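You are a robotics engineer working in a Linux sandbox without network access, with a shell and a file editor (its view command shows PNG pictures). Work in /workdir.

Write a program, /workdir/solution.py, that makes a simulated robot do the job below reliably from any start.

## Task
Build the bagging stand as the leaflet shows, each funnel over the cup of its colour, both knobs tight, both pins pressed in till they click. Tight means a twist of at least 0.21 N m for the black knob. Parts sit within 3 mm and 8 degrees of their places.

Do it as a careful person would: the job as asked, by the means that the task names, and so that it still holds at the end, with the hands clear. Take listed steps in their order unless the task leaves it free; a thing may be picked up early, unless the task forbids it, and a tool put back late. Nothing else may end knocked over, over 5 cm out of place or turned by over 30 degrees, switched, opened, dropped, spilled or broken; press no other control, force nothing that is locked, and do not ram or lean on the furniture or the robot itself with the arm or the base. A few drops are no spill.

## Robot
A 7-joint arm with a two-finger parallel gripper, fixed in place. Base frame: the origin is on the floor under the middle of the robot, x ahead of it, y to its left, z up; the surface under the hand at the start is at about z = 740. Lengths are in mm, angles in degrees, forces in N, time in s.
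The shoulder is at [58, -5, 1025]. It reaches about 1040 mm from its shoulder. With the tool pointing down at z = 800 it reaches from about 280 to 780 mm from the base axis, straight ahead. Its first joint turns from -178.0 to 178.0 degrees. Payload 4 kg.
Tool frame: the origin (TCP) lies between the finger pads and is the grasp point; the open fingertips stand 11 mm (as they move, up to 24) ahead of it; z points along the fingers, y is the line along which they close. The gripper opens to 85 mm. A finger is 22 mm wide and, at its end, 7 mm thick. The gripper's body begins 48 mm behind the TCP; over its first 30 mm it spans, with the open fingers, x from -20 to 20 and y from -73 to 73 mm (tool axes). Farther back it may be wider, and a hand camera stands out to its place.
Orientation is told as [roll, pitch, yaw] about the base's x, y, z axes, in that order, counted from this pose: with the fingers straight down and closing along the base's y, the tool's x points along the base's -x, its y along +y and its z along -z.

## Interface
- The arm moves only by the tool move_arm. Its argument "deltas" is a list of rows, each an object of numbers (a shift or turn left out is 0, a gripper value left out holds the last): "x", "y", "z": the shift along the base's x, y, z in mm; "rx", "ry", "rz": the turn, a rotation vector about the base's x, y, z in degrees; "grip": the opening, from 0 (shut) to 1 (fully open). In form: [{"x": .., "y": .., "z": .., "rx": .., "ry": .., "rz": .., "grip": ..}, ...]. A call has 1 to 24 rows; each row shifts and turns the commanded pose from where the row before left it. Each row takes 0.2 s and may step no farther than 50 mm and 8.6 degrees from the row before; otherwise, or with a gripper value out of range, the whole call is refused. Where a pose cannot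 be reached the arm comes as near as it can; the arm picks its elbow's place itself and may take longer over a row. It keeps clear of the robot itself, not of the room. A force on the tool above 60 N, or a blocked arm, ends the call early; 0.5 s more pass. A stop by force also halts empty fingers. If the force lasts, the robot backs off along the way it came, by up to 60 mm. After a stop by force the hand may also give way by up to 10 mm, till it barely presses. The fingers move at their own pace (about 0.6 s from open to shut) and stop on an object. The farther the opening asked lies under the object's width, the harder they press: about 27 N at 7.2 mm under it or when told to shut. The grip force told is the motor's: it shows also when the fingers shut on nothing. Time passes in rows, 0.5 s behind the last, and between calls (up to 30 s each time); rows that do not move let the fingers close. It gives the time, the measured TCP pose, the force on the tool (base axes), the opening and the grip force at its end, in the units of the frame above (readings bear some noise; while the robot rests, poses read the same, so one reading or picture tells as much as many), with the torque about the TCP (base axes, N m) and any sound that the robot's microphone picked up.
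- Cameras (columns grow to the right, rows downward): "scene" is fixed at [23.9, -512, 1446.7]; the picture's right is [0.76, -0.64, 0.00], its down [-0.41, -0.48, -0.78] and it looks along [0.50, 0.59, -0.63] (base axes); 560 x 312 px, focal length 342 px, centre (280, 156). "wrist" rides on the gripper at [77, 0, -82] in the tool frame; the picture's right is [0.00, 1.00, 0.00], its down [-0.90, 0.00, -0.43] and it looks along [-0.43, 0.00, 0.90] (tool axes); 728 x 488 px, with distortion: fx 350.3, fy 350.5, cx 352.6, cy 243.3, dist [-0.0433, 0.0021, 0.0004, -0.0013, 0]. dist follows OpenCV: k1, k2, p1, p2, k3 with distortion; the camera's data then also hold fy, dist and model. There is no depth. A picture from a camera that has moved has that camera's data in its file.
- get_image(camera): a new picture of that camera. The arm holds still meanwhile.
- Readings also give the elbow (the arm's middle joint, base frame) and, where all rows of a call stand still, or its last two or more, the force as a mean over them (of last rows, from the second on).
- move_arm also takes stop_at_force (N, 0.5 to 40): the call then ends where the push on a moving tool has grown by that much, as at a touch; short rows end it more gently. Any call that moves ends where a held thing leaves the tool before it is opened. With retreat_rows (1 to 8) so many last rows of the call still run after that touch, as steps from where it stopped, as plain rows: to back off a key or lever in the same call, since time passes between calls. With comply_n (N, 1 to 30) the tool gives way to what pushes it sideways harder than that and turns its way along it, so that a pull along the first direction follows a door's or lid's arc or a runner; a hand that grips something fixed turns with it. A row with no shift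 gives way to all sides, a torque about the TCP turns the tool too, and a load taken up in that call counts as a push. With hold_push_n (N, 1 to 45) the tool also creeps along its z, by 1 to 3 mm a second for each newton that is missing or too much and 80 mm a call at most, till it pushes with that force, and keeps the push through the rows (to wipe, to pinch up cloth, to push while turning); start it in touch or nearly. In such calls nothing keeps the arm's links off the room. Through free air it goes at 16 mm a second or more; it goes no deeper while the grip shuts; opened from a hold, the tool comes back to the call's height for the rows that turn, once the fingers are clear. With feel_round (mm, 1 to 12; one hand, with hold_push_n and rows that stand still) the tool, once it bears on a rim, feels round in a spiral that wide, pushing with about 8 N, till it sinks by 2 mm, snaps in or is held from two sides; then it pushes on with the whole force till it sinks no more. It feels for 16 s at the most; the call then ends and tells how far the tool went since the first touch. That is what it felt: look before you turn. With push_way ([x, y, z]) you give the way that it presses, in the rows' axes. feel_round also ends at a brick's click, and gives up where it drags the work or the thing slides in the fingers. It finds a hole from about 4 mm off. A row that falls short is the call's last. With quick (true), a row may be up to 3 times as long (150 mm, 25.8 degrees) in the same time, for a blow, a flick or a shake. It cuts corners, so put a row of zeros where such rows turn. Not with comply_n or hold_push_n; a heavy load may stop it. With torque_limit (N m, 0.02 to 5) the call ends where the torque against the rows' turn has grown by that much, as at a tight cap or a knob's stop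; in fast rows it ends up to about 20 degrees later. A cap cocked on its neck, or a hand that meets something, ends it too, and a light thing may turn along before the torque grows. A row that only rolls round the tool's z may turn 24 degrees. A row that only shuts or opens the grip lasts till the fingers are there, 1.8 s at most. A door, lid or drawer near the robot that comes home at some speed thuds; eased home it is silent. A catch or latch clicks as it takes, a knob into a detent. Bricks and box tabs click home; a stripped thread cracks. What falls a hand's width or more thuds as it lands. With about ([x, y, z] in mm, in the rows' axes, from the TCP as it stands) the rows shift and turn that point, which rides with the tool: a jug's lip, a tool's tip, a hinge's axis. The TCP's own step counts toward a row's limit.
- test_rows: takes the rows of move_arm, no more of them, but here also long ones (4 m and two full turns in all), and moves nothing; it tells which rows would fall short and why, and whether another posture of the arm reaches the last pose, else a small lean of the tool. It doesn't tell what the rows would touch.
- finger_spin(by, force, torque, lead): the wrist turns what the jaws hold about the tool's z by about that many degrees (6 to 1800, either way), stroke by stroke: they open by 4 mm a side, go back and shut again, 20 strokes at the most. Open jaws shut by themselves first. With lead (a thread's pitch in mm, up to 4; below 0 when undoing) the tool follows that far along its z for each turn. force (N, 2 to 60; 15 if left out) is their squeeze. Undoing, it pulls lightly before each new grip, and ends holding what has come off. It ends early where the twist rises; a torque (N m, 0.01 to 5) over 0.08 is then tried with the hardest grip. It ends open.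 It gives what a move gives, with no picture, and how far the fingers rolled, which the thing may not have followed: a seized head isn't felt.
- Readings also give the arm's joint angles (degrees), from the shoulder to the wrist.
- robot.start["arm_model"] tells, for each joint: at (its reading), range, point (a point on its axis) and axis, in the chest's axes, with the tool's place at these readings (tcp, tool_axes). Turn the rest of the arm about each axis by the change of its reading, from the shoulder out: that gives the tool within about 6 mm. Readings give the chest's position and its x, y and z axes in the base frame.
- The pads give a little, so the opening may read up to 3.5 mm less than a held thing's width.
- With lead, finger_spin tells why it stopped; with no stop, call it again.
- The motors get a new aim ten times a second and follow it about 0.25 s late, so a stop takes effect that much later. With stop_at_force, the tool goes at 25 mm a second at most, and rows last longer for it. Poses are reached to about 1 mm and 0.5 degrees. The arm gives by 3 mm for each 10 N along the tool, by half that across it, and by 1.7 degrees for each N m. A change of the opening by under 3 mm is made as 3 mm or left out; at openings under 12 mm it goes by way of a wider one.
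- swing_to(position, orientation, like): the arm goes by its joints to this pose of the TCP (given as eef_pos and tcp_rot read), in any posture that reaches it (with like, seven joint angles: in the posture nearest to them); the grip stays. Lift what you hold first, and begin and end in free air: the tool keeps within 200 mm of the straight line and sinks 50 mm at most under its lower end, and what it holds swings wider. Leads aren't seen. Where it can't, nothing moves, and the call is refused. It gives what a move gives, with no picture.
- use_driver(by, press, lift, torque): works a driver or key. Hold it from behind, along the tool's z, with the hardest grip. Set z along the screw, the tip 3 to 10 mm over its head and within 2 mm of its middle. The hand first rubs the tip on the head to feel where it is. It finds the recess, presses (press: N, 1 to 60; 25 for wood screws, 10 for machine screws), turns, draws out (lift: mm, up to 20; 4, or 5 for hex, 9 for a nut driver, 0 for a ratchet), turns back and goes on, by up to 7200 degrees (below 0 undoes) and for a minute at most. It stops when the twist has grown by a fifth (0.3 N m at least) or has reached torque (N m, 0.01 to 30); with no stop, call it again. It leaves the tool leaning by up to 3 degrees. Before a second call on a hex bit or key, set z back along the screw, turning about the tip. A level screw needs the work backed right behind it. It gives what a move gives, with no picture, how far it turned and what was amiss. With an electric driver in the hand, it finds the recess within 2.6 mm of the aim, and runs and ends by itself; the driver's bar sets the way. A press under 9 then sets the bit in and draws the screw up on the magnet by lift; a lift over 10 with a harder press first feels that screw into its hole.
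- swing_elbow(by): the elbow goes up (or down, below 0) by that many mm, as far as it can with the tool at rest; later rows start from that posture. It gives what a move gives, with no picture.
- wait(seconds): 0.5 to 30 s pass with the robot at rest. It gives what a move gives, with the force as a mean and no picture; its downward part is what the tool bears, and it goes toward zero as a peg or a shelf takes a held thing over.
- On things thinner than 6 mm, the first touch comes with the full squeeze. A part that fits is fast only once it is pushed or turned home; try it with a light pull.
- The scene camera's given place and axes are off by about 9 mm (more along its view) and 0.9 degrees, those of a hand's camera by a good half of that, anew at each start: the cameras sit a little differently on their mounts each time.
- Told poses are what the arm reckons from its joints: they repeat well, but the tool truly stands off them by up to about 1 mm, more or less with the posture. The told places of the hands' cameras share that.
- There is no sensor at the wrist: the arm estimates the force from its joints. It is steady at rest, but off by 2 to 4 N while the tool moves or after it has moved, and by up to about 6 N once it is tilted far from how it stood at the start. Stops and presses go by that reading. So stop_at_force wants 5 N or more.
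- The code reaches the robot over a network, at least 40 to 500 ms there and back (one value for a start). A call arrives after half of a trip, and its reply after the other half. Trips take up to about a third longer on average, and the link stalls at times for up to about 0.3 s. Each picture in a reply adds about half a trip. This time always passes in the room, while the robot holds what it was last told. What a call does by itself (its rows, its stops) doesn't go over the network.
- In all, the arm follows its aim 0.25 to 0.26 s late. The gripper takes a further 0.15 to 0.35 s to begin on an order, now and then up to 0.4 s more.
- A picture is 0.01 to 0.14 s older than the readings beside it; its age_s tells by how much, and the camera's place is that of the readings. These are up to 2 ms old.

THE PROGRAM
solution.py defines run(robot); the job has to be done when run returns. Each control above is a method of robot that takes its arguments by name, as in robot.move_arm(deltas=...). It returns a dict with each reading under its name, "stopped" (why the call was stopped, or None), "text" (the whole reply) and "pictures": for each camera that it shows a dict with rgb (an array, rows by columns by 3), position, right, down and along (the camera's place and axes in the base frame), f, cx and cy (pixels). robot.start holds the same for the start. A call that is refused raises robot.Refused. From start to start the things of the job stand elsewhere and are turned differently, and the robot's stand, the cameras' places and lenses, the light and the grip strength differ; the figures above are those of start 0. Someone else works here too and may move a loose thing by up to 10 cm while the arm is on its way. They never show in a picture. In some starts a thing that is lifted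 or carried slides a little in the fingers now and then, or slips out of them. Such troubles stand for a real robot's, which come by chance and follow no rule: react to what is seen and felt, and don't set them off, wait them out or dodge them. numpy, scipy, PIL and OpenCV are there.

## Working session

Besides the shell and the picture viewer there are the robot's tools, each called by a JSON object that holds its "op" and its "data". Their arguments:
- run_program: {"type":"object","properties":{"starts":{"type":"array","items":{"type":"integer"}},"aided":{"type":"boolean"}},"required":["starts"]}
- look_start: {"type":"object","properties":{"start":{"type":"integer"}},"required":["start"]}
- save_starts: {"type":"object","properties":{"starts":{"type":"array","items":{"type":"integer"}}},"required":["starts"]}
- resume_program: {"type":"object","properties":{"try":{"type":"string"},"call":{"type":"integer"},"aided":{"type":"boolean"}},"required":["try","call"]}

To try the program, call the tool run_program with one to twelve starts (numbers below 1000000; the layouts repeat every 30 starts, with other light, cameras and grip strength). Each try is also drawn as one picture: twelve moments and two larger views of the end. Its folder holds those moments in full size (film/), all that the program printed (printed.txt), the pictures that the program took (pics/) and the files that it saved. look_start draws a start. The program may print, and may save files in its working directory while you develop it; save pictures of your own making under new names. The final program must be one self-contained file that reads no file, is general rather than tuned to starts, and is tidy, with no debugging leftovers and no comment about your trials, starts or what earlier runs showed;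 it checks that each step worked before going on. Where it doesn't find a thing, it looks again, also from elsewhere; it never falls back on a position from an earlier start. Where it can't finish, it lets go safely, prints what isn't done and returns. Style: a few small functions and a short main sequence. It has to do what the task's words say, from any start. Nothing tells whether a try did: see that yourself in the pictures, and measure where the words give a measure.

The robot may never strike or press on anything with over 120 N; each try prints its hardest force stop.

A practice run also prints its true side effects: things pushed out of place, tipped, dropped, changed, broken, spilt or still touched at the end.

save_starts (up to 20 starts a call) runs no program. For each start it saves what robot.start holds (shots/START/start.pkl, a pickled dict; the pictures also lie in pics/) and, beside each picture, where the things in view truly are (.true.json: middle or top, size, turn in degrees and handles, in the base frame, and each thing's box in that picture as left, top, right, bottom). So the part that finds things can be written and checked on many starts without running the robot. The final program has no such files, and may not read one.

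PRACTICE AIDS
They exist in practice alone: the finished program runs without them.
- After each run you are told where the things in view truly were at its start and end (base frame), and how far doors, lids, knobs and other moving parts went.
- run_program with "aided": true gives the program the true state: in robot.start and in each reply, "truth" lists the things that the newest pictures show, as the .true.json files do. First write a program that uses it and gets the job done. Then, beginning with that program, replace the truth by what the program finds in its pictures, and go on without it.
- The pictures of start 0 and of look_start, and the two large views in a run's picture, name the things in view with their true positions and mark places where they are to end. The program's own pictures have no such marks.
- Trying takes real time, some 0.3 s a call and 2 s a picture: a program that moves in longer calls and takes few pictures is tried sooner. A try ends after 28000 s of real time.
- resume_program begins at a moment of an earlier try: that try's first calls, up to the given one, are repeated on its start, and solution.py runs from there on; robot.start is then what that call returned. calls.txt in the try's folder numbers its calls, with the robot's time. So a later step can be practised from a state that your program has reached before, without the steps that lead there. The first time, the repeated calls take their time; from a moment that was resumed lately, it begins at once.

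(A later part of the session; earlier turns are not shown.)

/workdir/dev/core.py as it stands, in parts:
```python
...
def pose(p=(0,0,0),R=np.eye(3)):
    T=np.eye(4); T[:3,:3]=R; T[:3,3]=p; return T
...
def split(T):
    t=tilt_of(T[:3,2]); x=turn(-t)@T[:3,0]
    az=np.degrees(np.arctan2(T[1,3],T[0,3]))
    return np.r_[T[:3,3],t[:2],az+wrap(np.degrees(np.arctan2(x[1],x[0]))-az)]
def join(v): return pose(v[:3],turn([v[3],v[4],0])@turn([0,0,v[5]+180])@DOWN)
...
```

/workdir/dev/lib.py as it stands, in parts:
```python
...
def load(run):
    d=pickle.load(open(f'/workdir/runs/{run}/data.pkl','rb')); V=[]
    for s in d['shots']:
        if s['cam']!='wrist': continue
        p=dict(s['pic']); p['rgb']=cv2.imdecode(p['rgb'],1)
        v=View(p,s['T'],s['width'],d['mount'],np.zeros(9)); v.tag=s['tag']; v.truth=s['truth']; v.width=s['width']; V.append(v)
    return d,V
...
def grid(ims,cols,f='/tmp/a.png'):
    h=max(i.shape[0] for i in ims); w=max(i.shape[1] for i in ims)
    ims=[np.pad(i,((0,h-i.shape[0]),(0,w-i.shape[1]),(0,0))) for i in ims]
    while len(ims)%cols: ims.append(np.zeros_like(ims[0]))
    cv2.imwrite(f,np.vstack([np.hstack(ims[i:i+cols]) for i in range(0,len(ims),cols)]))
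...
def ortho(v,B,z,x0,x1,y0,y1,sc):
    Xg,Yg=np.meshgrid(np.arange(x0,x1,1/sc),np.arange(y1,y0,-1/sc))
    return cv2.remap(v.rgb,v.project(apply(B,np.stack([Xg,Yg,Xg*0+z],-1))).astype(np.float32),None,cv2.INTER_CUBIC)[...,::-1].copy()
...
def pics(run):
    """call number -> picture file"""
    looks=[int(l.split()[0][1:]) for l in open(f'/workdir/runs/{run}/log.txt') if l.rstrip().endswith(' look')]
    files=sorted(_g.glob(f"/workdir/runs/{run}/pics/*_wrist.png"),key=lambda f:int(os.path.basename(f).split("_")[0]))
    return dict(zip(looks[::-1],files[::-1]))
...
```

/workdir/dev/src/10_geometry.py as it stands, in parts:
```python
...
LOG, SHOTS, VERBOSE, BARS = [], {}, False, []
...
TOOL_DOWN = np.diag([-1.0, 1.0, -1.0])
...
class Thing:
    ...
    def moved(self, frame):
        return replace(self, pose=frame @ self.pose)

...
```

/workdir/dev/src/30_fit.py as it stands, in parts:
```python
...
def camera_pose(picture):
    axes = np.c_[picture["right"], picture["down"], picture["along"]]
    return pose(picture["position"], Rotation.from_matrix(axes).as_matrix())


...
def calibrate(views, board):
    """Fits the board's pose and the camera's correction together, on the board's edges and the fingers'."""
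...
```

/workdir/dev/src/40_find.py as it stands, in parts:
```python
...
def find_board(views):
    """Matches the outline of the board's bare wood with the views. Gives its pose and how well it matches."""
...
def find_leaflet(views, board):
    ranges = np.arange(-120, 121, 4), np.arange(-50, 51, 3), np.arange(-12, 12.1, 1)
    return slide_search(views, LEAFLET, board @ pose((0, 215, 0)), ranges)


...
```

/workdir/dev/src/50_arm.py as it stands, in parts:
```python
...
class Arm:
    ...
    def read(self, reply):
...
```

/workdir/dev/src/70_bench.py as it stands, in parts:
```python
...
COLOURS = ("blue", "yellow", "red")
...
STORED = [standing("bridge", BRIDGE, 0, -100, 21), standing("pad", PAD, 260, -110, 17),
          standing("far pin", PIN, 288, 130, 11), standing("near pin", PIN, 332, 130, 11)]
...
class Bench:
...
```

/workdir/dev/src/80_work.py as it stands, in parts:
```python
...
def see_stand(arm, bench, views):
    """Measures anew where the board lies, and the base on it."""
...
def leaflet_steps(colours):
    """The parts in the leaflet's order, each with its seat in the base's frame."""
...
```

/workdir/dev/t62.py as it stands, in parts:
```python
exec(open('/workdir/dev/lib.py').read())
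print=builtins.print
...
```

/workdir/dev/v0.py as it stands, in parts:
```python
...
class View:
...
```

```bash
cd /workdir && cat dev/src/80_work.py
```

```text
# ---------------------------------------------------------------- taking a part

def tilt_of(part):
    tilt = angle_between(part.pose[:3, 2], Z)
    return min(tilt, 180 - tilt) if KINDS[part.shape].reversible else tilt


def settled(part, bench):
    """A part that stands about upright or lies about level, set exactly so on what bears it."""
    axis = part.pose[:3, 2]
    aim = axis * (1, 1, 0) if part.shape in (PIN, TUBE, CUP) and abs(axis[2]) < 0.7 else axis * Z
    if angle_between(axis, aim) > {BRIDGE: 1.2, PAD: 2.5, CUP: 3.5, FUNNEL: 3.5, KNOB: 3.5}.get(part.shape, 7):
        return part
    rotation, others = turn_onto(axis, aim) @ part.pose[:3, :3], bench.known(part)
    lifts = np.arange(16, -16.1, -0.25) if part.shape is PIN and aim[2] else np.arange(6, -4.1, -0.25)
    levels = [replace(part, pose=pose(part.place + lift * Z, rotation)) for lift in lifts]
    gaps = np.minimum([gap_under(level, others) for level in levels], 0)
    sunk = np.flatnonzero(gaps < gaps[0] - 0.3)
    return levels[max(sunk[0] - 2, 0)] if len(sunk) else part


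def locate(arm, bench, template, seat):
    """The part's pose; one that is not known, or not plainly upright, is looked at first."""
    stored = [] if template.pose is None else [bench.board @ template.pose]
    template = replace(template, hints=[*stored, bench.base @ seat])
    part = bench.parts.get(template.name)
    if part and part.checked:
        return part
    if not part or tilt_of(part) > 8 or part.score < 0.55:
        before, part = part, settled(inspect(arm, bench, part or search(arm, bench, template)), bench)
        if part.shape is PIN:
            same_way = before.pose[:3, 2] @ part.pose[:3, 2] if before else 0
            part = part if same_way > 0.7 else flipped(part) if same_way < -0.7 else point_first(arm, bench, part)
    bench.parts[part.name] = replace(settled(part, bench), checked=True)
    return bench.parts[part.name]


def confirm(arm, bench, part):
    """Checks from just above the part that it is still there. Gives its pose as seen from here."""
    view = arm.look()
    slack = 0.3 if abs(tilt_of(part) - (90 if part.shape is PIN else 0)) < 0.1 else 2
    seen = refit_along(part, np.eye(3), [view], bench.known(part), (3, 3, 0.15, slack, slack, 3), (7, 5, 3, 2, 2))
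    if seen.score < FOUND:
        loose = refit_along(part, np.eye(3), [view], bench.known(part), (4, 4, 2, 3, 3, 5), (12, 9, 7, 5, 3, 2, 2))
        seen = loose if loose.score > 0.55 else seen
    log("confirm", part.name, seen.score, seen.place - part.place, difference(seen.pose, part.pose)[1], true_error(arm, seen))  # dbg
    if seen.score < (0.28 if part.shape is PIN else FOUND):
        bench.lose(part)
        raise Trouble(f"the {part.name} is not where it was")
    if part.shape is CUP and mouth_first(seen, [view]) is not seen:
        bench.parts[part.name] = flipped(seen)
        raise Trouble(f"the {part.name} lies the other way round")
    return seen


def carried_along(tool, before, after):
    """A tool pose that follows a part's change of pose, but for any spin of a round part."""
    change = after.pose[:3, :3] @ before.pose[:3, :3].T
    if isinstance(before.shape, Lathe):
        change = turn_onto(before.pose[:3, 2], after.pose[:3, 2])
    return pose(after.place, change) @ pose(-before.place) @ tool


def holds(arm):
    return arm.held is not None and -4.5 < arm.width - arm.span < 2.5


def check_hold(arm):
    if not holds(arm):
        raise Trouble(f"the {arm.held.name} is not in the fingers")


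def needs_ground(part, plan, grasp, others):
    """Whether a low part gives so little hold that the fingertips should rest on the ground as they shut."""
    shallow = part.shape is WASHER and inv(plan.grasp.tool)[2, 3] > fingertip(plan.grasp.width)
    sunk = raised(-3 if shallow else -1.5)(grasp)
    return (shallow or part.shape is PIN) and room_for(sunk, hand_skin(round(plan.opening)), others, 1) < 0


def pick(arm, bench, part, plan):
    travel(arm, within_reach(drawn_back(45)(plan.pick)), bench.obstacles(), plan.opening)
    seen = confirm(arm, bench, part)
    bench.parts[part.name], grasp = seen, carried_along(plan.pick, part, seen)
    arm.trim(drawn_back(40)(grasp))
    way_in = [drawn_back(distance)(grasp) for distance in (*range(35, 4, -5), 3, 1.5, 0)]
    if not arm.follow(way_in, stop_at_force=10) and difference(arm.tool, grasp)[0] > 3:
        arm.go(drawn_back(45)(arm.tool))
        bench.lose(seen)
        raise Trouble(f"the fingers met something over the {part.name}")
    if needs_ground(part, plan, grasp, bench.known(part)):
        lower(arm, grasp, range(-1, -6, -1), 7)
    arm.grip(0)
    arm.held, arm.span = bench.parts.pop(part.name).moved(inv(arm.tool)), plan.grasp.width
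    arm.held = arm.held.moved(pose(-arm.held.place * Y))
    check_hold(arm)
    arm.follow([raised(height)(arm.aim) for height in (2, 6, 14, 25)])
    check_hold(arm)


# ---------------------------------------------------------------- setting it in

def see_held(arm, bench, view):
    """Measures how the part sits in the fingers; it may have slid or swivelled. Tells whether it was made out."""
    def from_guess(part, slide=0, swivel=0):
        pinch = view.tool @ pose((fingertip(arm.span) - 7) * Z)
        guess = part.moved(pinch @ pose(slide, turn(swivel * Y)) @ inv(pinch))
        spread = 2, 1, 0.7, 0.1, 0.7 if part.shape is PIN else 3, 0.3
        return refit_along(guess, view.tool[:3, :3], [view], bench.known(), spread, (8, 6, 4, 3, 2, 2))

    held = arm.held.moved(view.tool)
    seen = from_guess(held)
    if seen.score < (0.7 if seen.shape in (TUBE, CUP) else 0.5) and seen.shape is not PIN:
        slips = [((x, 0, z), swivel) for x in (-4, 0, 4) for z in (0, 6) for swivel in (-15, 0, 15)]
        slips += [((0, 0, z), side * swivel) for z in (0, 5) for side in (-1, 1) for swivel in (27, 39, 51)]
        slips += [(-sunk * view.tool[2, :3], 0) for sunk in (8, 14, 20, 26, 32)]
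        tries = sorted([from_guess(held, *slip) for slip in slips], key=lambda thing: -thing.score)
        tries = [from_guess(thing, z * Z, swivel) for thing in tries[:2] for z in (-3, 0, 3) for swivel in (-6, 0, 6)]
        seen = max([seen, *tries], key=lambda thing: thing.score + 0.15 * (thing is seen))
    log("held", seen.score, seen.moved(inv(view.tool)).place - arm.held.place, turn_of(seen.moved(inv(view.tool)).pose[:3, :3] @ arm.held.pose[:3, :3].T), true_error(arm, seen))  # dbg
    if seen.score > 0.42:
        arm.held = seen.moved(inv(view.tool))
    return seen.score > FOUND or seen.shape is PIN


def see_stand(arm, bench, views):
    """Measures anew where the board lies, and the base on it."""
    others = [*bench.parts.values(), *([arm.held.moved(arm.tool)] if arm.held else [])]
    landmarks = FITTINGS + [thing.moved(inv(bench.board) @ bench.base) for thing in STAND]
    board, score = fit(views, landmarks, bench.board, (3, 3, 0.3, 0.002, 0.002, 0.3), (7, 5, 3, 2, 2), others)
    log("board", score, (inv(bench.board) @ board)[:3, 3], turn_of((inv(bench.board) @ board)[:3, :3]))  # dbg
    if score > 0.3:
        bench.move_board(board)
    base, score = fit(views, STAND, bench.base, (1, 1, 0.002, 0.002, 0.002, 0.3), (7, 5, 3, 2, 2), others)
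    if score < 0.45:
        pushed = fit(views, STAND, bench.base, (5, 5, 0.002, 0.002, 0.002, 2), (24, 16, 10, 7, 5, 3, 2, 2), others)
        base, score = pushed if pushed[1] > 0.6 else (base, score)
    log("base", score, apply(inv(bench.board) @ base, (0, 55, 0))[:2] - (0, 55), turn_of((inv(bench.board) @ base)[:3, :3])[2])  # dbg
    if score > 0.38:
        bench.move_base(base)


def tool_for(arm, goal):
    """The nearest tool pose that has the held part at the goal."""
    part = arm.held.moved(arm.tool)
    if isinstance(part.shape, Lathe):
        axis = part.pose[:3, 2] * np.sign(part.pose[:3, 2] @ goal[:3, 2])
        there = pose(goal[:3, 3], turn_onto(axis, goal[:3, 2]) @ part.pose[:3, :3])
    else:
        there = min((goal @ way for way in symmetries(part.shape)), key=lambda end: difference(end, part.pose)[1])
    return there @ inv(arm.held.pose)


def line_up(arm, bench, seat, height, must_see):
    """Holds the part that high over its seat, by what one picture shows of both. Gives the tool's pose at the seat."""
    for _ in range(3):
        check_hold(arm)
        view = arm.look()
        if not see_held(arm, bench, view) and must_see:
            raise Trouble(f"the {arm.held.name} does not sit in the fingers as it should")
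        see_stand(arm, bench, [view])
        home = tool_for(arm, bench.base @ seat)
        if room_for(home, hand_skin(round(arm.width)), bench.obstacles(), 3) < -2.5:
            raise Trouble(f"the {arm.held.name} has shifted in the fingers")
        shift, angle = difference(raised(height)(home), arm.tool)
        arm.trim(raised(height)(home))
        if shift < 2.5 and angle < 2.5:
            break
    return home


def lower(arm, home, heights, force=8):
    """Goes straight down through the heights over a pose till something resists. Gives the height reached."""
    arm.follow([raised(height)(home) for height in heights if height < height_over(arm, home)], stop_at_force=force)
    return height_over(arm, home)


def height_over(arm, home):
    return arm.tool[2, 3] - home[2, 3]


def feel_in(arm, home, push, enough):
    """Pushes on and, unless the part sinks to that height, feels round for the opening. Gives the seat as felt."""
    for feeling in ({}, {"feel_round": 3}):
        if height_over(arm, home) > enough:
            arm.press([arm.aim] * 5, push, **feeling)
            log("felt", feeling, height_over(arm, home), arm.reply.get("the tool went since the first touch"))  # dbg
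    drift = (arm.tool[:3, 3] - home[:3, 3]) * (1, 1, 0)
    if norm(drift) > 6.5:
        raise Trouble(f"the {arm.held.name} has slid off beside its seat")
    return pose(drift) @ home


def slide_on(arm, home, entry):
    """Lowers a loose-fitting part onto its seat. Tells whether it got there, or well down a rod."""
    heights = sorted({*range(entry - 4, entry + 4), *range(3, entry, 4), *range(-3, 3)}, reverse=True)
    for force in (8, 13, 16, 16):
        height = lower(arm, home, heights, force)
        log("lowered to", height)  # dbg
        if height < 2.5:
            return True
        home = feel_in(arm, home, 10, max(height - 3.5, 2.5))
        if height_over(arm, home) > max(height - 2, 2.5):
            break
    return entry - height_over(arm, home) > 55


def rolled(axis, tool, angles):
    """The tool's poses when turned clockwise by these angles about an upright axis through a point."""
    return [pose(axis, turn(-angle * Z)) @ pose(-axis) @ tool for angle in angles]


def start_thread(arm, home, entry):
    """Sets a knob on its rod and gives it a first turn under a light push."""
    if lower(arm, home, range(entry + 8, -1, -1), 6) > entry + 3:
        home = feel_in(arm, home, 8, entry + 3)
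    log("knob touches at", height_over(arm, home))  # dbg
    if height_over(arm, home) > entry + 3:
        return False
    arm.press(rolled((home @ arm.held.pose)[:3, 3], arm.aim, range(8, 97, 8)), 6)
    return True


def press_in(arm, home, entry):
    """Starts a pin in its hole and presses it down till it clicks, and a little more so that it bottoms."""
    if lower(arm, home, range(entry + 6, 0, -1), 6) > entry - 3:
        home = feel_in(arm, home, 8, entry - 3)
    if height_over(arm, home) > entry - 3:
        return CLICK in arm.heard
    for depth in (2, 5, 8, 11):
        had_clicked = CLICK in arm.heard
        lower(arm, home, range(entry, -depth - 1, -1), 24)
        if had_clicked:
            break
    log("pressed", arm.heard, height_over(arm, home))  # dbg
    return True


def let_go(arm, bench, rise):
    """Opens a little and leaves straight up."""
    check_hold(arm)
    part = replace(arm.held.moved(arm.tool), checked=False)
    arm.grip(arm.span + RELEASE)
    bench.parts[part.name], arm.held = part, None
    bench.last_seen.pop(part.name, None)
    arm.follow([within_reach(raised(height)(arm.aim)) for height in (4, 12, *np.linspace(24, rise, 1 + int(rise / 30)))])


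def set_down(arm, bench, place, goal):
    """Leaves the part on a free spot, to take it anew."""
    travel(arm, raised(25)(place), bench.obstacles())
    check_hold(arm)
    made_out = see_held(arm, bench, arm.look())
    home = tool_for(arm, goal)
    arm.go(raised(15 if made_out else 25)(home))
    height = lower(arm, home, (*range(24, 3, -3), *range(3, -7, -1)), 6)
    if height > 4 and arm.held.shape is PIN and goal[2, 2] > 0.9:
        height = height_over(arm, feel_in(arm, home, 8, 4))
    log("set down at", height)  # dbg
    if height > 4 and made_out and holds(arm):
        bench.uneven.append(goal[:3, 3])
        raise Trouble(f"the {arm.held.name} met something where it was to be set down")
    let_go(arm, bench, 45)


def set_in(arm, bench, plan, seat, must_see):
    """Takes the held part to its seat and leaves it there."""
    shape = arm.held.shape
    entry, insert = KINDS[shape].entry, {KNOB: start_thread, PIN: press_in}.get(shape, slide_on)
    travel(arm, within_reach(raised(entry + 28)(plan.place)), bench.obstacles())
    for _ in range(3):
        home = line_up(arm, bench, canted(seat, shape), entry + 10, must_see)
        if insert(arm, home, entry):
            return let_go(arm, bench, max(entry + 10, 45))
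        arm.go(raised(entry + 10 - height_over(arm, home))(arm.tool))
    raise Trouble(f"the {arm.held.name} did not go in")


def free_hand(arm, bench):
    """Puts what the hand holds on a free spot."""
    for tilt in (0, 90):
        obstacles, grasp = bench.obstacles(), Grasp(inv(arm.held.pose), arm.span)
        _, place = placing(arm.held, free_spots(arm.held, [tilt], bench, obstacles), obstacles)(grasp)
        if place is not None:
            return set_down(arm, bench, place, place @ arm.held.pose)
    put_down_here(arm, bench)


def put_down_here(arm, bench):
    lower(arm, arm.tool, range(-4, -400, -4), 6)
    let_go(arm, bench, 60)


def back_off(arm, bench):
    """Draws back after a mishap, and notes if the part has left the fingers."""
    if arm.held and not holds(arm):
        bench.lose(arm.held.moved(arm.tool))
        arm.held = None
        arm.grip(max(arm.span, arm.width) + RELEASE)
    arm.go(within_reach(raised(40)(arm.tool)))


# ---------------------------------------------------------------- making fast and checking

STROKE, PITCH, TORQUE, CLICK = 288, 1.25, 0.33, "snap"
ATTEMPTS = 22   # how often a part may be taken or looked for


def tighten(arm, bench, knob, seat):
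    """Runs a started knob down stroke by stroke and then tightens it. Tells whether it took the torque."""
    def stroke_start():
        axis = (bench.base @ seat)[:3, 3]
        facing = np.degrees(np.arctan2(axis[1], axis[0])) + 180 + STROKE / 2
        return axis, pose(axis + (fingertip(width) - 1) * Z, turn(facing * Z) @ TOOL_DOWN)

    width, tight = 2 * KNOB.half[0], False
    travel(arm, raised(45)(stroke_start()[1]), bench.obstacles(), width + 12, bearable=0.2)
    see_stand(arm, bench, [arm.look()])
    axis, start = stroke_start()
    arm.trim(raised(30)(start))
    if lower(arm, start, range(27, -1, -3)) > 3:
        raise Trouble(f"the fingers met something over the {knob.name}")
    for _ in range(12):
        arm.grip(0)
        if abs(arm.width - width) > 4:
            break
        free = arm.follow(rolled(axis, start, range(24, STROKE + 1, 24)), torque_limit=0.24)
        log("stroke", free, arm.reply["ft_torque"])  # dbg
        arm.grip(width + 12)
        if not free:
            arm.roll_to(rolled(axis, start, [STROKE / 4])[0])
            arm.command("finger_spin", by=40, torque=TORQUE, lead=PITCH)
            log(arm.text.replace("\n", "|"))  # dbg
            tight = "twist" in (arm.stopped or "")
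            if tight:
                break
        arm.roll_to(start)
    arm.grip(width + 12)
    arm.go(raised(45)(arm.aim))
    return tight


def press_again(arm, bench, pin, seat):
    """Grips a started pin anew and presses it down till it clicks. One that bears this without a click is upside down."""
    if CLICK in arm.heard:
        return True
    home = replace(pin, pose=bench.base @ seat, checked=True)
    plan = plan_move(home, lambda grasp: (0, grasp.tool), bench.obstacles(pin))
    if not plan:
        raise Trouble(f"found no way to press the {pin.name}")
    travel(arm, raised(50)(plan.pick), bench.obstacles(), plan.opening)
    arm.trim(raised(45)(plan.pick))
    for height in (9, 3):
        arm.go(raised(max(height_over(arm, plan.pick), height))(plan.pick))
        lower(arm, plan.pick, range(height + 32, height - 1, -4))
        arm.grip(0)
        gripped = abs(arm.width - plan.grasp.width) < 2
        lower(arm, plan.pick, range(height, -12, -1), 24)
        log("pressed again", gripped, arm.heard, height_over(arm, plan.pick))  # dbg
        arm.grip(plan.opening)
        if CLICK in arm.heard or not gripped:
            break
    arm.go(raised(50)(plan.pick))
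    if gripped and CLICK not in arm.heard:
        bench.parts[pin.name] = flipped(home)
        raise Trouble(f"the {pin.name} does not click and is taken to be upside down")
    return CLICK in arm.heard


def is_near(part, seat, play=0):
    """Whether a part sits on its seat, or up to that much above it."""
    way = part.place - seat[:3, 3]
    angles = [difference(part.pose, seat @ turned)[1] for turned in symmetries(part.shape)]
    angle = tilt_of(part) if isinstance(part.shape, Lathe) else min(angles)
    return norm(way - np.clip(way[2], -play / 2, play) * Z) < 2.8 + play / 8 and angle < 6 + play / 2


def is_seated(arm, bench, name, seat):
    """Looks whether the part sits where it should: from where the hand is and, in doubt, from other sides."""
    def shows_in(views):
        see_stand(arm, bench, views)
        part = bench.parts[name]
        seen = refit_along(part, np.eye(3), views, bench.known(part), (1, 1, 0.5, 0.4, 0.4, 0.4), (4, 3, 2, 2))
        log("seated?", name, seen.score, seen.place - part.place, tilt_of(seen), true_error(arm, part))  # dbg
        return seen.score > 0.42 and norm(seen.place - part.place) < 2.8 and tilt_of(seen) < 6

    bench.parts[name] = replace(bench.parts[name], pose=bench.base @ seat)
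    return shows_in([arm.look()]) or shows_in(views_round(arm, bench, bench.parts[name].place, 200, 90))


def drag(arm, bench, part):
    """Draws a part that is plainly there, but cannot be taken, a little way out of its corner."""
    tools = part.score > FOUND and plan_drag(part, bench.obstacles(part))
    if not tools:
        bench.doubt(part)
        raise Trouble(f"found no way to take the {part.name}")
    travel(arm, raised(35)(tools[0]), bench.obstacles(), 0)
    height = lower(arm, tools[0], range(30, -9, -2), 6)
    log("drag", part.name, tools[-1][:3, 3] - tools[0][:3, 3], height)  # dbg
    arm.press([raised(height)(tool) for tool in tools[:1] * 6 + tools], 8)
    arm.go(raised(35)(arm.tool))
    bench.lose(part)


def bring(arm, bench, part, seat, tried):
    """Takes a part to its seat. One that is awkward to take is only moved to a better place; tells which it was."""
    plan, direct = plan_part(part, bench.base @ seat, bench, tried)
    if not plan:
        drag(arm, bench, part)
        return False
    tried.append(plan.grasp)
    log("plan", part.name, direct, plan.cost, plan.opening, "leans", angle_between(plan.pick[:3, 2], -Z), angle_between(plan.place[:3, 2], -Z))  # dbg
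    pick(arm, bench, part, plan)
    arm.heard = ""
    if direct:
        set_in(arm, bench, plan, seat, must_see=len(tried) < 3)
    else:
        set_down(arm, bench, plan.place, plan.goal)
    tried.pop()
    return direct


def install(arm, bench, template, seat):
    """One step of the leaflet; after a mishap the part is found and taken again."""
    arm.heard, tried, make_fast = "", [], {KNOB: tighten, PIN: press_again}.get(template.shape)
    for _ in range(ATTEMPTS):
        try:
            if arm.held:
                free_hand(arm, bench)
            part = locate(arm, bench, template, seat)
            home = is_near(part, bench.base @ seat)
            started = make_fast and is_near(part, bench.base @ seat, KINDS[part.shape].entry)
            if not (home or started or bring(arm, bench, part, seat, tried)):
                continue
            if template.shape is KNOB and OPTIONS.get("fast"): arm.look(); log("started knob", true_error(arm, bench.parts[part.name])); return  # dbg
            if (not make_fast or make_fast(arm, bench, part, seat)) and (home or is_seated(arm, bench, part.name, seat)):
                return
            bench.lose(bench.parts[part.name])
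            raise Trouble(f"the {part.name} is not home")
        except (Trouble, ValueError, cv2.error) as trouble:
            print(f"{trouble}; trying again")
            log("TROUBLE", trouble, "" if isinstance(trouble, Trouble) else traceback.format_exc())  # dbg
            back_off(arm, bench)
    for put_away in (free_hand, put_down_here):
        with suppress(Trouble):
            if arm.held:
                put_away(arm, bench)
    raise Trouble(f"the {template.name} could not be fitted")


# ---------------------------------------------------------------- the job

def leaflet_steps(colours):
    """The parts in the leaflet's order, each with its seat in the base's frame."""
    sides = list(zip(("left", "right"), ROD_X))
    bottoms = ([(f"{colour} cup", x, ROW_Y, BASE_TOP - 12) for colour, x in zip(colours, SEAT_X)]
               + [(f"{side} tube", x, ROW_Y, BASE_TOP) for side, x in sides]
               + [("bridge", 0, ROW_Y, BASE_TOP + 70)]
               + [(f"{side} washer", x, ROW_Y, BRIDGE_TOP) for side, x in sides]
               + [(f"{side} knob", x, ROW_Y, BRIDGE_TOP + 8) for side, x in sides]
               + [(f"{colour} funnel", x, ROW_Y, BRIDGE_TOP - 20) for colour, x in zip(colours, SEAT_X)]
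               + [(f"{which} pin", PIN_X, y, BASE_TOP - 12) for which, y in zip(("far", "near"), PIN_Y)]
               + [("pad", PIN_X + 60, np.mean(PIN_Y), BASE_TOP), ("keeper", PIN_X, np.mean(PIN_Y), BASE_TOP + 11)])
    parts = {part.name: part for part in KIT + STORED}
    return [(parts[name], pose((x, y, z + parts[name].shape.half[2]), turn(90 * (name == "keeper") * Z)))
            for name, x, y, z in bottoms]
```

```bash
cd /workdir && cat dev/src/20_models.py dev/src/30_fit.py dev/src/90_main.py
```

```text
# ---------------------------------------------------------------- the kit and the hand
# The board's frame lies on the table under the board's middle: x to the robot's right, y away from it.
# The stand's base is loose on the board; its frame is the same as long as it has not been pushed.

TABLE_Z = 740
BOARD_TOP, BASE_TOP, BRIDGE_TOP, ROD_TOP = 9, 25, 103, 123
ROW_Y, SEAT_X, ROD_X = 97, (-72, 0, 72), (-124, 124)
PIN_X, PIN_Y = -60, (27, -5)

CUP = Lathe((0, 0), (20.5, 0), (20.5, 52), (18.5, 52), (18.5, 2), (0, 2))
FUNNEL = Lathe((10.7, 0), (12, 0), (13, 2), (13, 20), (18, 20), (18, 23), (14, 23), (28, 46), (28, 60),
               (25.7, 60), (25.7, 46), (10.7, 23))
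TUBE = Lathe((4.7, 0), (9, 0), (9, 70), (4.7, 70))
WASHER = Lathe((4.7, 0), (11, 0), (11, 8), (4.7, 8))
KNOB = Lathe((4.3, 0), (9, 0), (9, 6), (14.8, 6), (14.8, 18), (4.3, 18))
PIN = Lathe((0, 0), (3, 0), (3, 49.5), (1, 52), (0, 52))
ROD = Lathe((0, 0), (4, 0), (4, ROD_TOP - BASE_TOP - 1.5), (2.8, ROD_TOP - BASE_TOP), (0, ROD_TOP - BASE_TOP))
BRIDGE = Block((276, 48, 8), [(x, 0, 13.7) for x in SEAT_X] + [(x, 0, 4.7) for x in ROD_X])
PAD = Block((150, 56, 11), [(-60, y, 3.8) for y in (-16, 16)], [((-45, -28, 5.5), (-45, 28, 5.5))])
KEEPER = Block((54, 18, 12), [(x, 0, 3.8) for x in (-16, 16)])

TABLE = box("table", (-2000, -2000, -100), (2000, 2000, 0))
BOARD = box("board", (-370, -160, 0), (370, 160, BOARD_TOP))
BASE = box("base", (-142, -27, BOARD_TOP), (142, 137, BASE_TOP),
           [(x, ROW_Y, 21.3) for x in SEAT_X] + [(PIN_X, y, 3.2) for y in PIN_Y])
RODS = [standing("rod", ROD, x, ROW_Y, BASE_TOP) for x in ROD_X]
RACKS = [box("rack", (-322, -90, BOARD_TOP), (-278, 150, 31), [(-300, y, 13.7) for y in (-60, 30, 120)]),
         box("rack", (-233, -90, BOARD_TOP), (-177, 150, 17), [(-205, y, 21.3) for y in (-60, 30, 120)]),
         box("rack", (275, 120, BOARD_TOP), (345, 140, 24.5), [(x, 130, 3.8) for x in (288, 332)])]
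PEGS = [standing("peg", Lathe((0, 0), (radius, 0), (radius, height), (0, height)), x, y, BOARD_TOP)
        for radius, height, places in ((3.8, 20, [(190, 130), (245, 130)]), (3.8, 4, [(190, 70), (245, 70)]),
                                       (3.6, 6, [(310, 75), (310, 13)]), (2.7, 6, [(220, 6), (220, -26)]))
        for x, y in places]
CLEATS = ([box("cleat", (x - 5, -130, BOARD_TOP), (x + 5, -70, 21)) for x in (-36, 36)]
          + [box("cleat", (x - 5, -143, BOARD_TOP), (x + 5, -77, 17)) for x in (210, 300)]
          + [box("cleat", (x - 4, -104, BOARD_TOP), (x + 4, -96, 27)) for x in ROD_X]
          + [box("rack", (-233, -90, BOARD_TOP), (-177, 150, 11))])
STAND, FITTINGS = [BASE, *RODS], [BOARD, *RACKS, *PEGS]
NEXT_BENCH = [box("neighbour", (450, near, 0), (900, far, top))
              for near, far, top in ((90, 140, BOARD_TOP), (135, 330, 35), (280, 500, 270))]

# The leaflet's frame lies on the table under the middle of its lower edge; the sheet leans back from there.
LEAFLET_SLOPE = pose((0, 0, 2), turn(62 * X))
LEAFLET_GRID = ([((x, -140, 1), (x, 126, 1)) for x in (-203, -101.5, 0, 101.5, 203)]
                + [((-203, y, 1), (203, y, 1)) for y in (-140, -51, 37)])
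LEAFLET = Thing("leaflet", Block((420, 297, 2), lines=LEAFLET_GRID), LEAFLET_SLOPE @ pose((0, 148.5, -1)))
BEHIND_LEAFLET = Thing("leaflet", Block((420, 297, 200)), LEAFLET_SLOPE @ pose((0, 148.5, -102)))
FUNNELS_ON_LEAFLET = [apply(LEAFLET_SLOPE, ring(5, 0, 12)[:, :3] + (x, 62, 0)) for x in (127, 150, 173)]

CAMERA_AT = (77, 0, -82)
# The edges that the open fingers show to the hand camera, in the tool's frame.
FINGER_EDGES = np.vstack([stroke(np.multiply(a, (1, side, 1)), np.multiply(b, (1, side, 1)), 1.5) for side in (-1, 1)
                          for a, b in (((-11.2, 42.5, -19), (-11.2, 42.5, 7)), ((-7, 42.5, 11), (7, 42.5, 11)),
                                       ((11, 44.5, 11), (11, 48.5, 11)), ((11, 43.5, -21), (11, 43.5, 8)),
                                       ((11, 48.6, -13), (11, 48.6, 9)))])


def fingertip(width):
    """How far the fingertips stand ahead of the TCP at this opening."""
    return np.sqrt(57.5 ** 2 - (width / 2 - 5.5) ** 2) - 33


def link(a, b, breadth):
    """A finger link between two joints in the tool's y-z plane."""
    a, b = np.array([0, *a]), np.array([0, *b])
    along = unit(b - a)
    return Thing("hand", Block((breadth, 12, norm(b - a) + 10)), pose((a + b) / 2, np.c_[X, np.cross(along, X), along]))


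@lru_cache(maxsize=None)
def hand(width):
    """The gripper, its cameras and the wrist as boxes in the tool's frame."""
    face, tip = width / 2, fingertip(width)
    knuckle = (min(62.5, 56 + 0.14 * width), -63.5 - 0.27 * width)
    finger = [box("pad", (-11, face, tip - 37.5), (11, face + 7.5, tip)),
              box("hand", (-10, face + 7, tip - 42), (10, face + 13.5, tip - 6)),
              link((face + 7.5, tip - 44.5), (face + 25.5, tip - 51), 28),
              link((face + 7.5, tip - 44.5), (13, -77.5), 39),
              link((face + 25.5, tip - 51), knuckle, 36),
              link((30.6, -83.5), knuckle, 28)]
    body = [box("hand", (-18, -28, -80), (18, 28, -48)),
            box("hand", (-20, -42, -105), (20, 42, -70)),
            box("hand", (-56, -17, -122), (-30, 17, -82)),
            box("hand", (30, -47, -172), (82, 47, -132)),
            box("camera", (60, -18, -128), (102, 18, -82)),
            Thing("hand", Lathe((0, 0), (46, 0), (46, 160), (39, 200), (39, 255), (0, 255)), pose((0, 0, -227)))]
    return finger + [part.moved(pose(rotation=turn(180 * Z))) for part in finger] + body


# ---------------------------------------------------------------- fitting shapes to pictures

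class View:
    """A picture of the hand camera, with the pose of the hand that took it."""

    def __init__(self, picture, tool, width, mount, correction):
        self.picture, self.rgb, self.tool, self.mount = picture, picture["rgb"], tool, mount
        self.smooth = cv2.GaussianBlur(self.rgb.astype(np.float32), (0, 0), 0.6)
        self.lens = picture.get("dist", np.zeros(5))
        self.hand = [part.moved(self.tool) for part in hand(round(width)) if part.place[2] > -65]
        self.correct(correction)

    def correct(self, correction):
        """Takes in how the camera differs from its data: shift, turn, focal length (per cent) and centre."""
        picture = self.picture
        self.camera = self.tool @ self.mount @ nudge(correction[:6])
        self.focal = np.array([picture["f"], picture.get("fy", picture["f"])]) * (1 + correction[6] / 100)
        self.centre = np.array([picture["cx"], picture["cy"]]) + correction[7:]

    @property
    def eye(self):
        return self.camera[:3, 3]

    def project(self, points):
        """The pixels of points of the base frame; those out of the lens's field go far off."""
        seen = (points - self.eye) @ self.camera[:3, :3]
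        depth = np.maximum(seen[..., 2], 1)
        x, y = np.clip(seen[..., 0] / depth, -1.7, 1.7), np.clip(seen[..., 1] / depth, -1.7, 1.7)
        k1, k2, p1, p2 = self.lens[:4]
        r2 = x * x + y * y
        gain = 1 + k1 * r2 + k2 * r2 * r2 + 2 * (p1 * y + p2 * x)
        return np.stack([x * gain + p2 * r2, y * gain + p1 * r2], -1) * self.focal + self.centre

    def frames(self, pixels, margin=3):
        return ((pixels > margin) & (pixels < np.array(self.rgb.shape[1::-1]) - 1 - margin)).all(-1)


def camera_pose(picture):
    axes = np.c_[picture["right"], picture["down"], picture["along"]]
    return pose(picture["position"], Rotation.from_matrix(axes).as_matrix())


def sample(image, pixels):
    return cv2.remap(image, pixels.astype(np.float32), None, cv2.INTER_LINEAR)


def visible_edges(view, things, others):
    """The edge points of the things that nothing hides, with their tangents."""
    edges = np.vstack([apply_to_edges(thing.pose, thing.shape.edges(thing.local(view.eye))) for thing in things])
    edges = edges[view.frames(view.project(edges[:, :3]))]
    if len(edges):
        sights = unit(edges[:, :3] - view.eye)
        for thing in [*things, *others, *view.hand]:
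            way, size = thing.place - view.eye, norm(thing.shape.half)
            if len(edges) and (sights @ way).max() ** 2 > way @ way - size ** 2:
                shown = ~thing.hides(edges[:, :3], view.eye)
                edges, sights = edges[shown], sights[shown]
    return edges


def match_edges(view, edges, reach):
    """For each edge point: the way across the edge, the pixels to the picture's edge, and its clarity."""
    pixels = view.project(edges[:, :3])
    along = unit(view.project(edges[:, :3] + 0.05 * edges[:, 3:]) - pixels)
    across = along[:, ::-1] * [-1, 1]
    steps = np.arange(-reach - 1, reach + 1.1, 0.5)
    lines = pixels[:, None] + steps[:, None] * across[:, None]
    colours = sum(sample(view.smooth, lines + side * along[:, None]) for side in (-1, 0, 1)) / 3
    slope = norm(colours[:, 2:] - colours[:, :-2], axis=2)
    before, peak, after = slope[:, :-2], slope[:, 1:-1], slope[:, 2:]
    contrast = peak / (colours[:, 2:-2].mean(2) + 40)
    merit = ((peak >= before) & (peak > after)) * np.sqrt(contrast) * np.exp(-(steps[2:-2] / reach) ** 2)
    best = np.arange(len(edges)), merit.argmax(1)
    offset = steps[2:-2][best[1]] + 0.25 * (before - after)[best] / np.minimum((before + after - 2 * peak)[best], -1e-6)
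    clarity = np.clip((contrast[best] - 0.02) / 0.05, 0, 1) * (merit[best] > 0)
    return across, np.clip(offset, -reach - 1, reach + 1), clarity


def twist_rows(points, gradients, frame):
    """How much small shifts and turns of a frame move its points along the gradients."""
    points, gradients = (points - frame[:3, 3]) @ frame[:3, :3], gradients @ frame[:3, :3]
    return np.c_[gradients, np.radians(np.cross(points, gradients))]


def edge_equations(view, edges, reach, frame):
    """Rows for a move of the frame (six) and a correction of the camera (nine), then the offset to meet and its weight."""
    across, offset, clarity = match_edges(view, edges, reach)
    seen = (edges[:, :3] - view.eye) @ view.camera[:3, :3]
    sideways = across * view.focal / seen[:, 2:]
    outward = (sideways * seen[:, :2]).sum(1)
    gradients = np.c_[sideways, -outward / seen[:, 2]] @ view.camera[:3, :3].T
    return np.c_[twist_rows(edges[:, :3], gradients, frame), -twist_rows(edges[:, :3], gradients, view.camera),
                 outward / 100, across, offset, clarity]


def robust_step(rows, offsets, clarity, reach, spread, strayed):
    """Least squares that heeds no outliers, with a pull back to where the fit began."""
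    pull, step = 0.5 / np.square(spread), np.zeros(len(spread))
    for _ in range(4):
        weighted = rows.T * clarity / (1 + ((offsets - rows @ step) / (0.3 * reach)) ** 2)
        step = np.linalg.solve(weighted @ rows + np.diag(pull), weighted @ offsets - pull * strayed)
    return step


def fit(views, things, frame, spread, reaches, others=()):
    """Moves the frame that carries the things till their edges meet the pictures'. Gives it and a score (0 to 1)."""
    strayed, score = np.zeros(6), 0.0
    for reach in reaches:
        placed = [thing.moved(frame) for thing in things]
        seen = [(view, visible_edges(view, placed, others)) for view in views]
        rows = [edge_equations(view, edges, reach, frame) for view, edges in seen if len(edges)]
        if sum(map(len, rows)) < 8:
            return frame, 0.0
        rows = np.vstack(rows)
        step = robust_step(rows[:, :6], rows[:, -2], rows[:, -1], reach, spread, strayed)
        frame, strayed = frame @ nudge(step), strayed + step
        score = np.mean(rows[:, -1] * np.exp(-0.5 * (rows[:, -2] - rows[:, :6] @ step) ** 2 / 0.7 ** 2))
    return frame, score


def refit(thing, views, others, spread=(5, 5, 5, 15, 15, 15), reaches=(5, 4, 3, 2, 2)):
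    found, score = fit(views, [replace(thing, pose=np.eye(4))], thing.pose, spread, reaches, others)
    return replace(thing, pose=found, score=score)


def refit_along(thing, axes, views, others, spread, reaches):
    """Refits a thing with the given freedom along and about these axes."""
    frame = pose(thing.place, axes)
    found, score = fit(views, [thing.moved(inv(frame))], frame, spread, reaches, others)
    return replace(thing.moved(found @ inv(frame)), score=score)


def shift_by_fingers(views):
    """The camera's shift that lays the open fingers' edges on the mean of the views, where all else is blurred."""
    view, mean = views[0], np.mean([view.smooth.mean(2) for view in views], 0)
    strength = cv2.GaussianBlur(np.sqrt(np.hypot(*np.gradient(np.log(mean + 20)))), (0, 0), 1)
    steps = np.arange(-15, 15.1, 0.5)
    shifts = np.stack(np.meshgrid(steps, steps, 2 * steps[::2]), -1).reshape(len(steps), -1, 3)
    points = apply(view.tool, FINGER_EDGES[::3, :3])
    scores = [sample(strength, view.project(points - (row @ view.camera[:3, :3].T)[:, None])).sum(1) for row in shifts]
    return shifts.reshape(-1, 3)[np.argmax(scores)]


def calibrate(views, board):
    """Fits the board's pose and the camera's correction together, on the board's edges and the fingers'."""
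    spread = [30, 30, 1.5, 0.001, 0.001, 5] + [5, 5, 5, 0.5, 0.5, 0.5, 1, 3, 3]
    strayed = np.r_[np.zeros(6), shift_by_fingers(views), np.zeros(6)]
    for reach in (14, 10, 8, 6, 4, 3, 2, 2, 2):
        rows, placed = [], [thing.moved(board) for thing in STAND + FITTINGS]
        for view in views:
            view.correct(strayed[6:])
            edges, fingers = visible_edges(view, placed, []), apply_to_edges(view.tool, FINGER_EDGES)
            rows += [edge_equations(view, edges, reach, board)] if len(edges) else []
            rows += [edge_equations(view, fingers, 3, board) * (np.arange(17) >= 6)]
        rows = np.vstack(rows)
        step = robust_step(rows[:, :-2], rows[:, -2], rows[:, -1], reach, spread, strayed)
        board, strayed = board @ nudge(step[:6]), strayed + step
    sc = rows[:, -1] * np.exp(-rows[:, -2] ** 2); log("cal scores", sc[rows[:, 0] != 0].mean(), sc[rows[:, 0] == 0].mean())  # dbg
    return board, strayed[6:]


def run(robot):
    arm, steps = Arm(robot), leaflet_steps(COLOURS)
    try:
        bench, colours = explore(arm)
        steps = leaflet_steps(colours)
        while steps:
            save_state(arm, bench, colours, 17 - len(steps))  # dbg
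            install(arm, bench, *steps[0])
            steps.pop(0)
        print("The stand is built.")
    except Trouble as trouble:
        print(f"Stopped: {trouble}. Not fitted: {', '.join(part.name for part, _ in steps)}.")
    arm.go(within_reach(raised(80)(arm.tool)))
# dbg-begin
def true_error(arm, part):
    words = [w for w in part.name.split() if w not in ("left", "right", "far", "near")]
    same = [t for t in getattr(arm, "truth", None) or [] if all(w in t["name"] for w in words)]
    if not same: return ""
    t = min(same, key=lambda t: norm(t["centre"] - part.place))
    return f"| truth {(t['centre'] - part.place).round(1)} tilt {t['tilt']}"


def save_state(arm, bench, colours, done):
    pickle.dump(dict(board=bench.board, base=bench.base, leaflet=bench.leaflet, mount=arm.mount, correction=arm.correction, colours=colours, done=done,
                     parts={k: (p.pose, p.score, p.checked) for k, p in bench.parts.items()}), open(f"state{done}.pkl", "wb"))
    log(f"=== state{done} at call {arm.calls} time", arm.reply["time_s"], "real", round(time.time() - T0))


def load_state(robot, path):
    d = pickle.load(open(path, "rb"))
    if "wrist" not in robot.start.get("pictures", {}): robot.start["pictures"] = robot.get_image(camera="wrist")["pictures"]
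    arm = Arm(robot); arm.mount, arm.correction = d["mount"], d["correction"]
    parts = {p.name: p for p in KIT + STORED}
    return arm, Bench(d["board"], d.get("base", d["board"]), d["leaflet"], {k: replace(parts[k], pose=p, score=s, checked=c) for k, (p, s, c) in d["parts"].items()}), d["colours"], d["done"]


T0 = time.time()
OPTIONS = eval(open("/workdir/options.txt").read())


plain_travel, DROPPED = travel, set()
def travel(arm, goal, obstacles, width=None, bearable=1.3):
    rng = np.random.default_rng(int(abs(goal[0, 3]) * 1e4))
    odds = OPTIONS.get("drops", 0)
    if arm.held and isinstance(odds, dict): odds = odds.get(arm.held.name.split()[-1], odds.get("rest", 0))
    if arm.held and arm.held.name not in DROPPED and not arm.flips_for(goal) and rng.random() < odds:
        DROPPED.add(arm.held.name)
        way = clear_way(arm.aim, goal, np.r_[hand_skin(round(arm.width)), np.pad(arm.held.skin(8), ((0, 0), (0, 1)))], obstacles)
        arm.follow(way[:rng.integers(1, len(way) + 1)])
        log("DROP", arm.held.name, arm.held.moved(arm.tool).place)
        arm.grip(arm.span + 12); arm.go(raised(70)(arm.tool)); arm.grip(0)
        raise Trouble("dropped on purpose")
    return plain_travel(arm, goal, obstacles, width, bearable)


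plain_run = run
def run(robot):
    try:
        if set(OPTIONS) <= {"fast", "drops"}: plain_run(robot); raise SystemExit
        if OPTIONS.get("resume"):
            arm, bench, colours, done = load_state(robot, "/workdir/runs/" + OPTIONS["resume"]); arm.calls = OPTIONS.get("call", 0)
        else:
            if "wrist" not in robot.start.get("pictures", {}): robot.start["pictures"] = robot.get_image(camera="wrist")["pictures"]
            arm = Arm(robot); (bench, colours), done = explore(arm), 0
        i = done - 1
        for i, (part, seat) in list(enumerate(leaflet_steps(colours)))[done:OPTIONS.get("stop")]:
            save_state(arm, bench, colours, i)
            if i not in OPTIONS.get("skip", ()): install(arm, bench, part, seat)
        save_state(arm, bench, colours, i + 1)
        if OPTIONS.get("then"): exec(open(OPTIONS["then"]).read(), {**globals(), **locals()})
    except SystemExit: pass
    except Exception: print(traceback.format_exc()[-600:])
    pickle.dump(SHOTS, open("shots.pkl", "wb"))
    open("log.txt", "w").write("\n".join(LOG) + "\n")
# dbg-end
```

```bash
cd /workdir && ls runs/060_start1026/pics | grep png | tr '\n' ' ' | cut -c1-3000; echo; grep -n "class Arm" -A 45 dev/src/50_arm.py; sed -n 440,470p runs/060_start1026/calls.txt | cut -c1-200
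```

```text
000_scene.png 000_wrist.png 004_wrist.png 007_wrist.png 009_wrist.png 011_wrist.png 014_wrist.png 016_wrist.png 018_wrist.png 021_wrist.png 023_wrist.png 025_wrist.png 027_wrist.png 030_wrist.png 032_wrist.png 035_wrist.png 038_wrist.png 047_wrist.png 050_wrist.png 056_wrist.png 059_wrist.png 067_wrist.png 070_wrist.png 076_wrist.png 078_wrist.png 081_wrist.png 083_wrist.png 085_wrist.png 093_wrist.png 096_wrist.png 1000_wrist.png 1002_wrist.png 1004_wrist.png 1007_wrist.png 1009_wrist.png 1011_wrist.png 1013_wrist.png 1016_wrist.png 1018_wrist.png 1020_wrist.png 1022_wrist.png 1024_wrist.png 1026_wrist.png 1028_wrist.png 1035_wrist.png 1037_wrist.png 1039_wrist.png 1041_wrist.png 1043_wrist.png 1045_wrist.png 1047_wrist.png 1050_wrist.png 1052_wrist.png 1054_wrist.png 1056_wrist.png 1058_wrist.png 105_wrist.png 1060_wrist.png 1062_wrist.png 1064_wrist.png 1066_wrist.png 1068_wrist.png 1071_wrist.png 1073_wrist.png 1075_wrist.png 1077_wrist.png 1079_wrist.png 1081_wrist.png 1083_wrist.png 1086_wrist.png 1088_wrist.png 108_wrist.png 1090_wrist.png 1092_wrist.png 1094_wrist.png 1096_wrist.png 1098_wrist.png 1100_wrist.png 1102_wrist.png 1104_wrist.png 1106_wrist.png 1108_wrist.png 110_wrist.png 1110_wrist.png 1112_wrist.png 1114_wrist.png 1116_wrist.png 1118_wrist.png 1123_wrist.png 1125_wrist.png 1127_wrist.png 1129_wrist.png 112_wrist.png 1131_wrist.png 1133_wrist.png 1135_wrist.png 1138_wrist.png 1140_wrist.png 1142_wrist.png 1144_wrist.png 1146_wrist.png 1148_wrist.png 1151_wrist.png 1153_wrist.png 1155_wrist.png 1157_wrist.png 1159_wrist.png 115_wrist.png 1161_wrist.png 1163_wrist.png 124_wrist.png 131_wrist.png 137_wrist.png 139_wrist.png 146_wrist.png 148_wrist.png 150_wrist.png 153_wrist.png 156_wrist.png 164_wrist.png 172_wrist.png 179_wrist.png 181_wrist.png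 190_wrist.png 192_wrist.png 199_wrist.png 202_wrist.png 207_wrist.png 210_wrist.png 212_wrist.png 214_wrist.png 218_wrist.png 228_wrist.png 234_wrist.png 241_wrist.png 245_wrist.png 254_wrist.png 256_wrist.png 263_wrist.png 265_wrist.png 270_wrist.png 272_wrist.png 279_wrist.png 282_wrist.png 294_wrist.png 344_wrist.png 346_wrist.png 357_wrist.png 366_wrist.png 373_wrist.png 376_wrist.png 387_wrist.png 437_wrist.png 439_wrist.png 445_wrist.png 448_wrist.png 453_wrist.png 455_wrist.png 457_wrist.png 459_wrist.png 465_wrist.png 478_wrist.png 480_wrist.png 485_wrist.png 487_wrist.png 495_wrist.png 497_wrist.png 502_wrist.png 504_wrist.png 514_wrist.png 516_wrist.png 518_wrist.png 520_wrist.png 522_wrist.png 524_wrist.png 527_wrist.png 530_wrist.png 532_wrist.png 534_wrist.png 536_wrist.png 538_wrist.png 540_wrist.png 542_wrist.png 544_wrist.png 546_wrist.png 548_wrist.png 550_wrist.png 552_wrist.png 554_wrist.png 556_wrist.png 559_wrist.png 561_wrist.png 563_wrist.png 565_wrist.png 567_wrist.png 569_wrist.png 572_wrist.png 574_wrist.png 576_wrist.png 578_wrist.png 580_wrist.png 582_wrist.png 584_wrist.png 586_wrist.png 588_wrist.png 590_wrist.png 592_wrist.png 597_wrist.png 599_wrist.png

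90:class Arm:
91-    """The robot's controls in terms of tool poses."""
92-
93-    def __init__(self, robot):
94-        self.robot, self.correction, self.heard = robot, np.zeros(9), ""
95-        self.held, self.span = None, 0      # the part in the fingers (in the tool's frame) and its width between them
96-        self.read(robot.start)
97-        self.aim = self.tool
98-        self.mount = inv(self.tool) @ camera_pose(robot.start["pictures"]["wrist"])
99-
100-    def read(self, reply):
101-        self.tool = pose(reply["eef_pos"], Rotation.from_euler("xyz", reply["tcp_rot"], True).as_matrix() @ TOOL_DOWN)
102-        self.width, self.joints = reply["grip_width"], np.array(reply["joint angles"])
103-        self.stopped = reply.get("stopped")
104-        self.force, self.text = np.array(reply["wrist_force"]), reply.get("text", "")  # dbg
105-        self.heard += str(reply.get("heard") or "")
106-        self.calls = getattr(self, "calls", -1) + 1; self.reply = reply  # dbg
107-        log(f"#{self.calls}", self.tool[:3, 3].round(1), self.joints.round(), self.force, self.width, f"t={reply['time_s']:.0f}/{time.time() - T0:.0f}", (self.stopped or "")[:60], reply.get("heard", ""))  # dbg
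108-
109-    def command(self, control, **arguments):
110-        try:
111-            self.read(getattr(self.robot, control)(**arguments))
112-        except self.robot.Refused as refusal:
113-            log("REFUSED", control, arguments.get("like"))  # dbg
114-            raise Refusal(f"{control} was refused: {refusal}") from None
115-        self.aim = self.tool
116-
117-    def follow(self, poses, width=None, **options):
118-        """Moves through the poses, a row each. Tells whether nothing stopped it."""
119-        for first in range(0, len(poses), 24):
120-            chain = [self.aim, *poses[first:first + 24]]
121-            steps = [np.r_[b[:3, 3] - a[:3, 3], turn_of(b[:3, :3] @ a[:3, :3].T)] for a, b in zip(chain, chain[1:])]
122-            rows = [dict(zip(("x", "y", "z", "rx", "ry", "rz"), step.tolist())) for step in steps]
123-            grip = {} if width is None else {"grip": float(np.clip(width / 85, 0, 1))}
124-            self.command("move_arm", deltas=[{**row, **grip} for row in rows], **options)
125-            if self.stopped or max(difference(self.tool, chain[-1])) > 6:
126-                return False
127-            self.aim = chain[-1]
128-        return True
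129-
130-    def go(self, goal, **options):
131-        return self.follow(between(self.aim, goal), **options)
132-
133-    def trim(self, goal):
134-        """Moves to the goal in free air, and once more if the measured pose falls short of it."""
135-        self.go(goal)
440 914.1 s move_arm
441 914.9 s move_arm
442 917.5 s move_arm
443 919.4 s move_arm
444 920.8 s move_arm
445 924.6 s move_arm
446 924.7 s get_image
447 925.7 s move_arm
448 925.7 s get_image
449 926.7 s move_arm
450 931.0 s move_arm
451 932.2 s move_arm
452 933.5 s move_arm
453 933.6 s get_image
454 937.8 s move_arm
455 937.8 s get_image
456 938.8 s move_arm
457 939.6 s move_arm
458 942.2 s move_arm
459 943.4 s move_arm
460 944.7 s move_arm
461 947.4 s move_arm
462 948.6 s move_arm
463 949.4 s move_arm
464 951.0 s move_arm
465 951.0 s get_image
466 952.6 s move_arm
467 952.8 s get_image
468 954.3 s move_arm
469 954.4 s get_image
470 962.8 s move_arm
```

```bash
cd /workdir && cat > dev/t50.py <<'E'
exec(open('/workdir/dev/lib.py').read())
print=builtins.print
def offline(run,start):
    S=pickle.load(open(f'shots/{start}/start.pkl','rb'))
    tool=pose(S["eef_pos"], Rotation.from_euler("xyz", S["tcp_rot"], True).as_matrix() @ TOOL_DOWN)
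    mount=inv(tool)@camera_pose(S['pictures']['wrist'])
    nums=sorted(int(os.path.basename(f).split('_')[0]) for f in _g.glob(f'runs/{run}/pics/*_wrist.png'))
    C=[np.zeros(9)]
    def V(n,width=85):
        f=f'runs/{run}/pics/{n:03d}_wrist.png'; p=json.load(open(f[:-4]+'.json')); p['rgb']=cv2.imread(f)[...,::-1].copy()
        return View(p,camera_pose(p)@inv(mount),width,mount,C[0])
    cache=f'/tmp/off{start}.pkl'
    if not os.path.exists(cache):
        views=[V(n) for n in nums[1:15]]
        board,m=find_board(views[:1]); print('board',m)
        board,c=calibrate(views,board); leaflet,s=find_leaflet(views[6:12],board); print('leaflet',s)
        pickle.dump((board,c,leaflet),open(cache,'wb'))
    board,C[0],leaflet=pickle.load(open(cache,'rb'))
    return V,nums,Bench(board,board,leaflet)
if 't50' in __import__('sys').argv[0]:
    V,nums,b=offline('060_start1026',1026)
    for part,seat in leaflet_steps(COLOURS)[:13]: b.parts[part.name]=replace(part,pose=b.base@seat)
    for p in STORED[1:]:
        if p.name!='far pin': b.parts[p.name]=p.moved(b.board)
    vs=[V(n) for n in (514,516,518)]
    class A: held=None
    see_stand(A,b,vs); print('\n'.join(LOG)); LOG.clear()
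    pickle.dump((b.board,b.base),open('/tmp/b1026.pkl','wb'))
    ims=[ortho(v,b.board,20,90,230,20,150,3) for v in vs+[V(n) for n in (544,546,548,550,552)]]
    grid(ims,4)
E
python dev/t50.py
```

```text
board 0.5762614503018556
leaflet 0.7078858582034603
cal scores 0.62 0.82
board 0.64 [ 0.93  0.27 -0.32] [-0.    0.   -0.07]
base 0.58 [-1.63  0.4 ] 0.01
```

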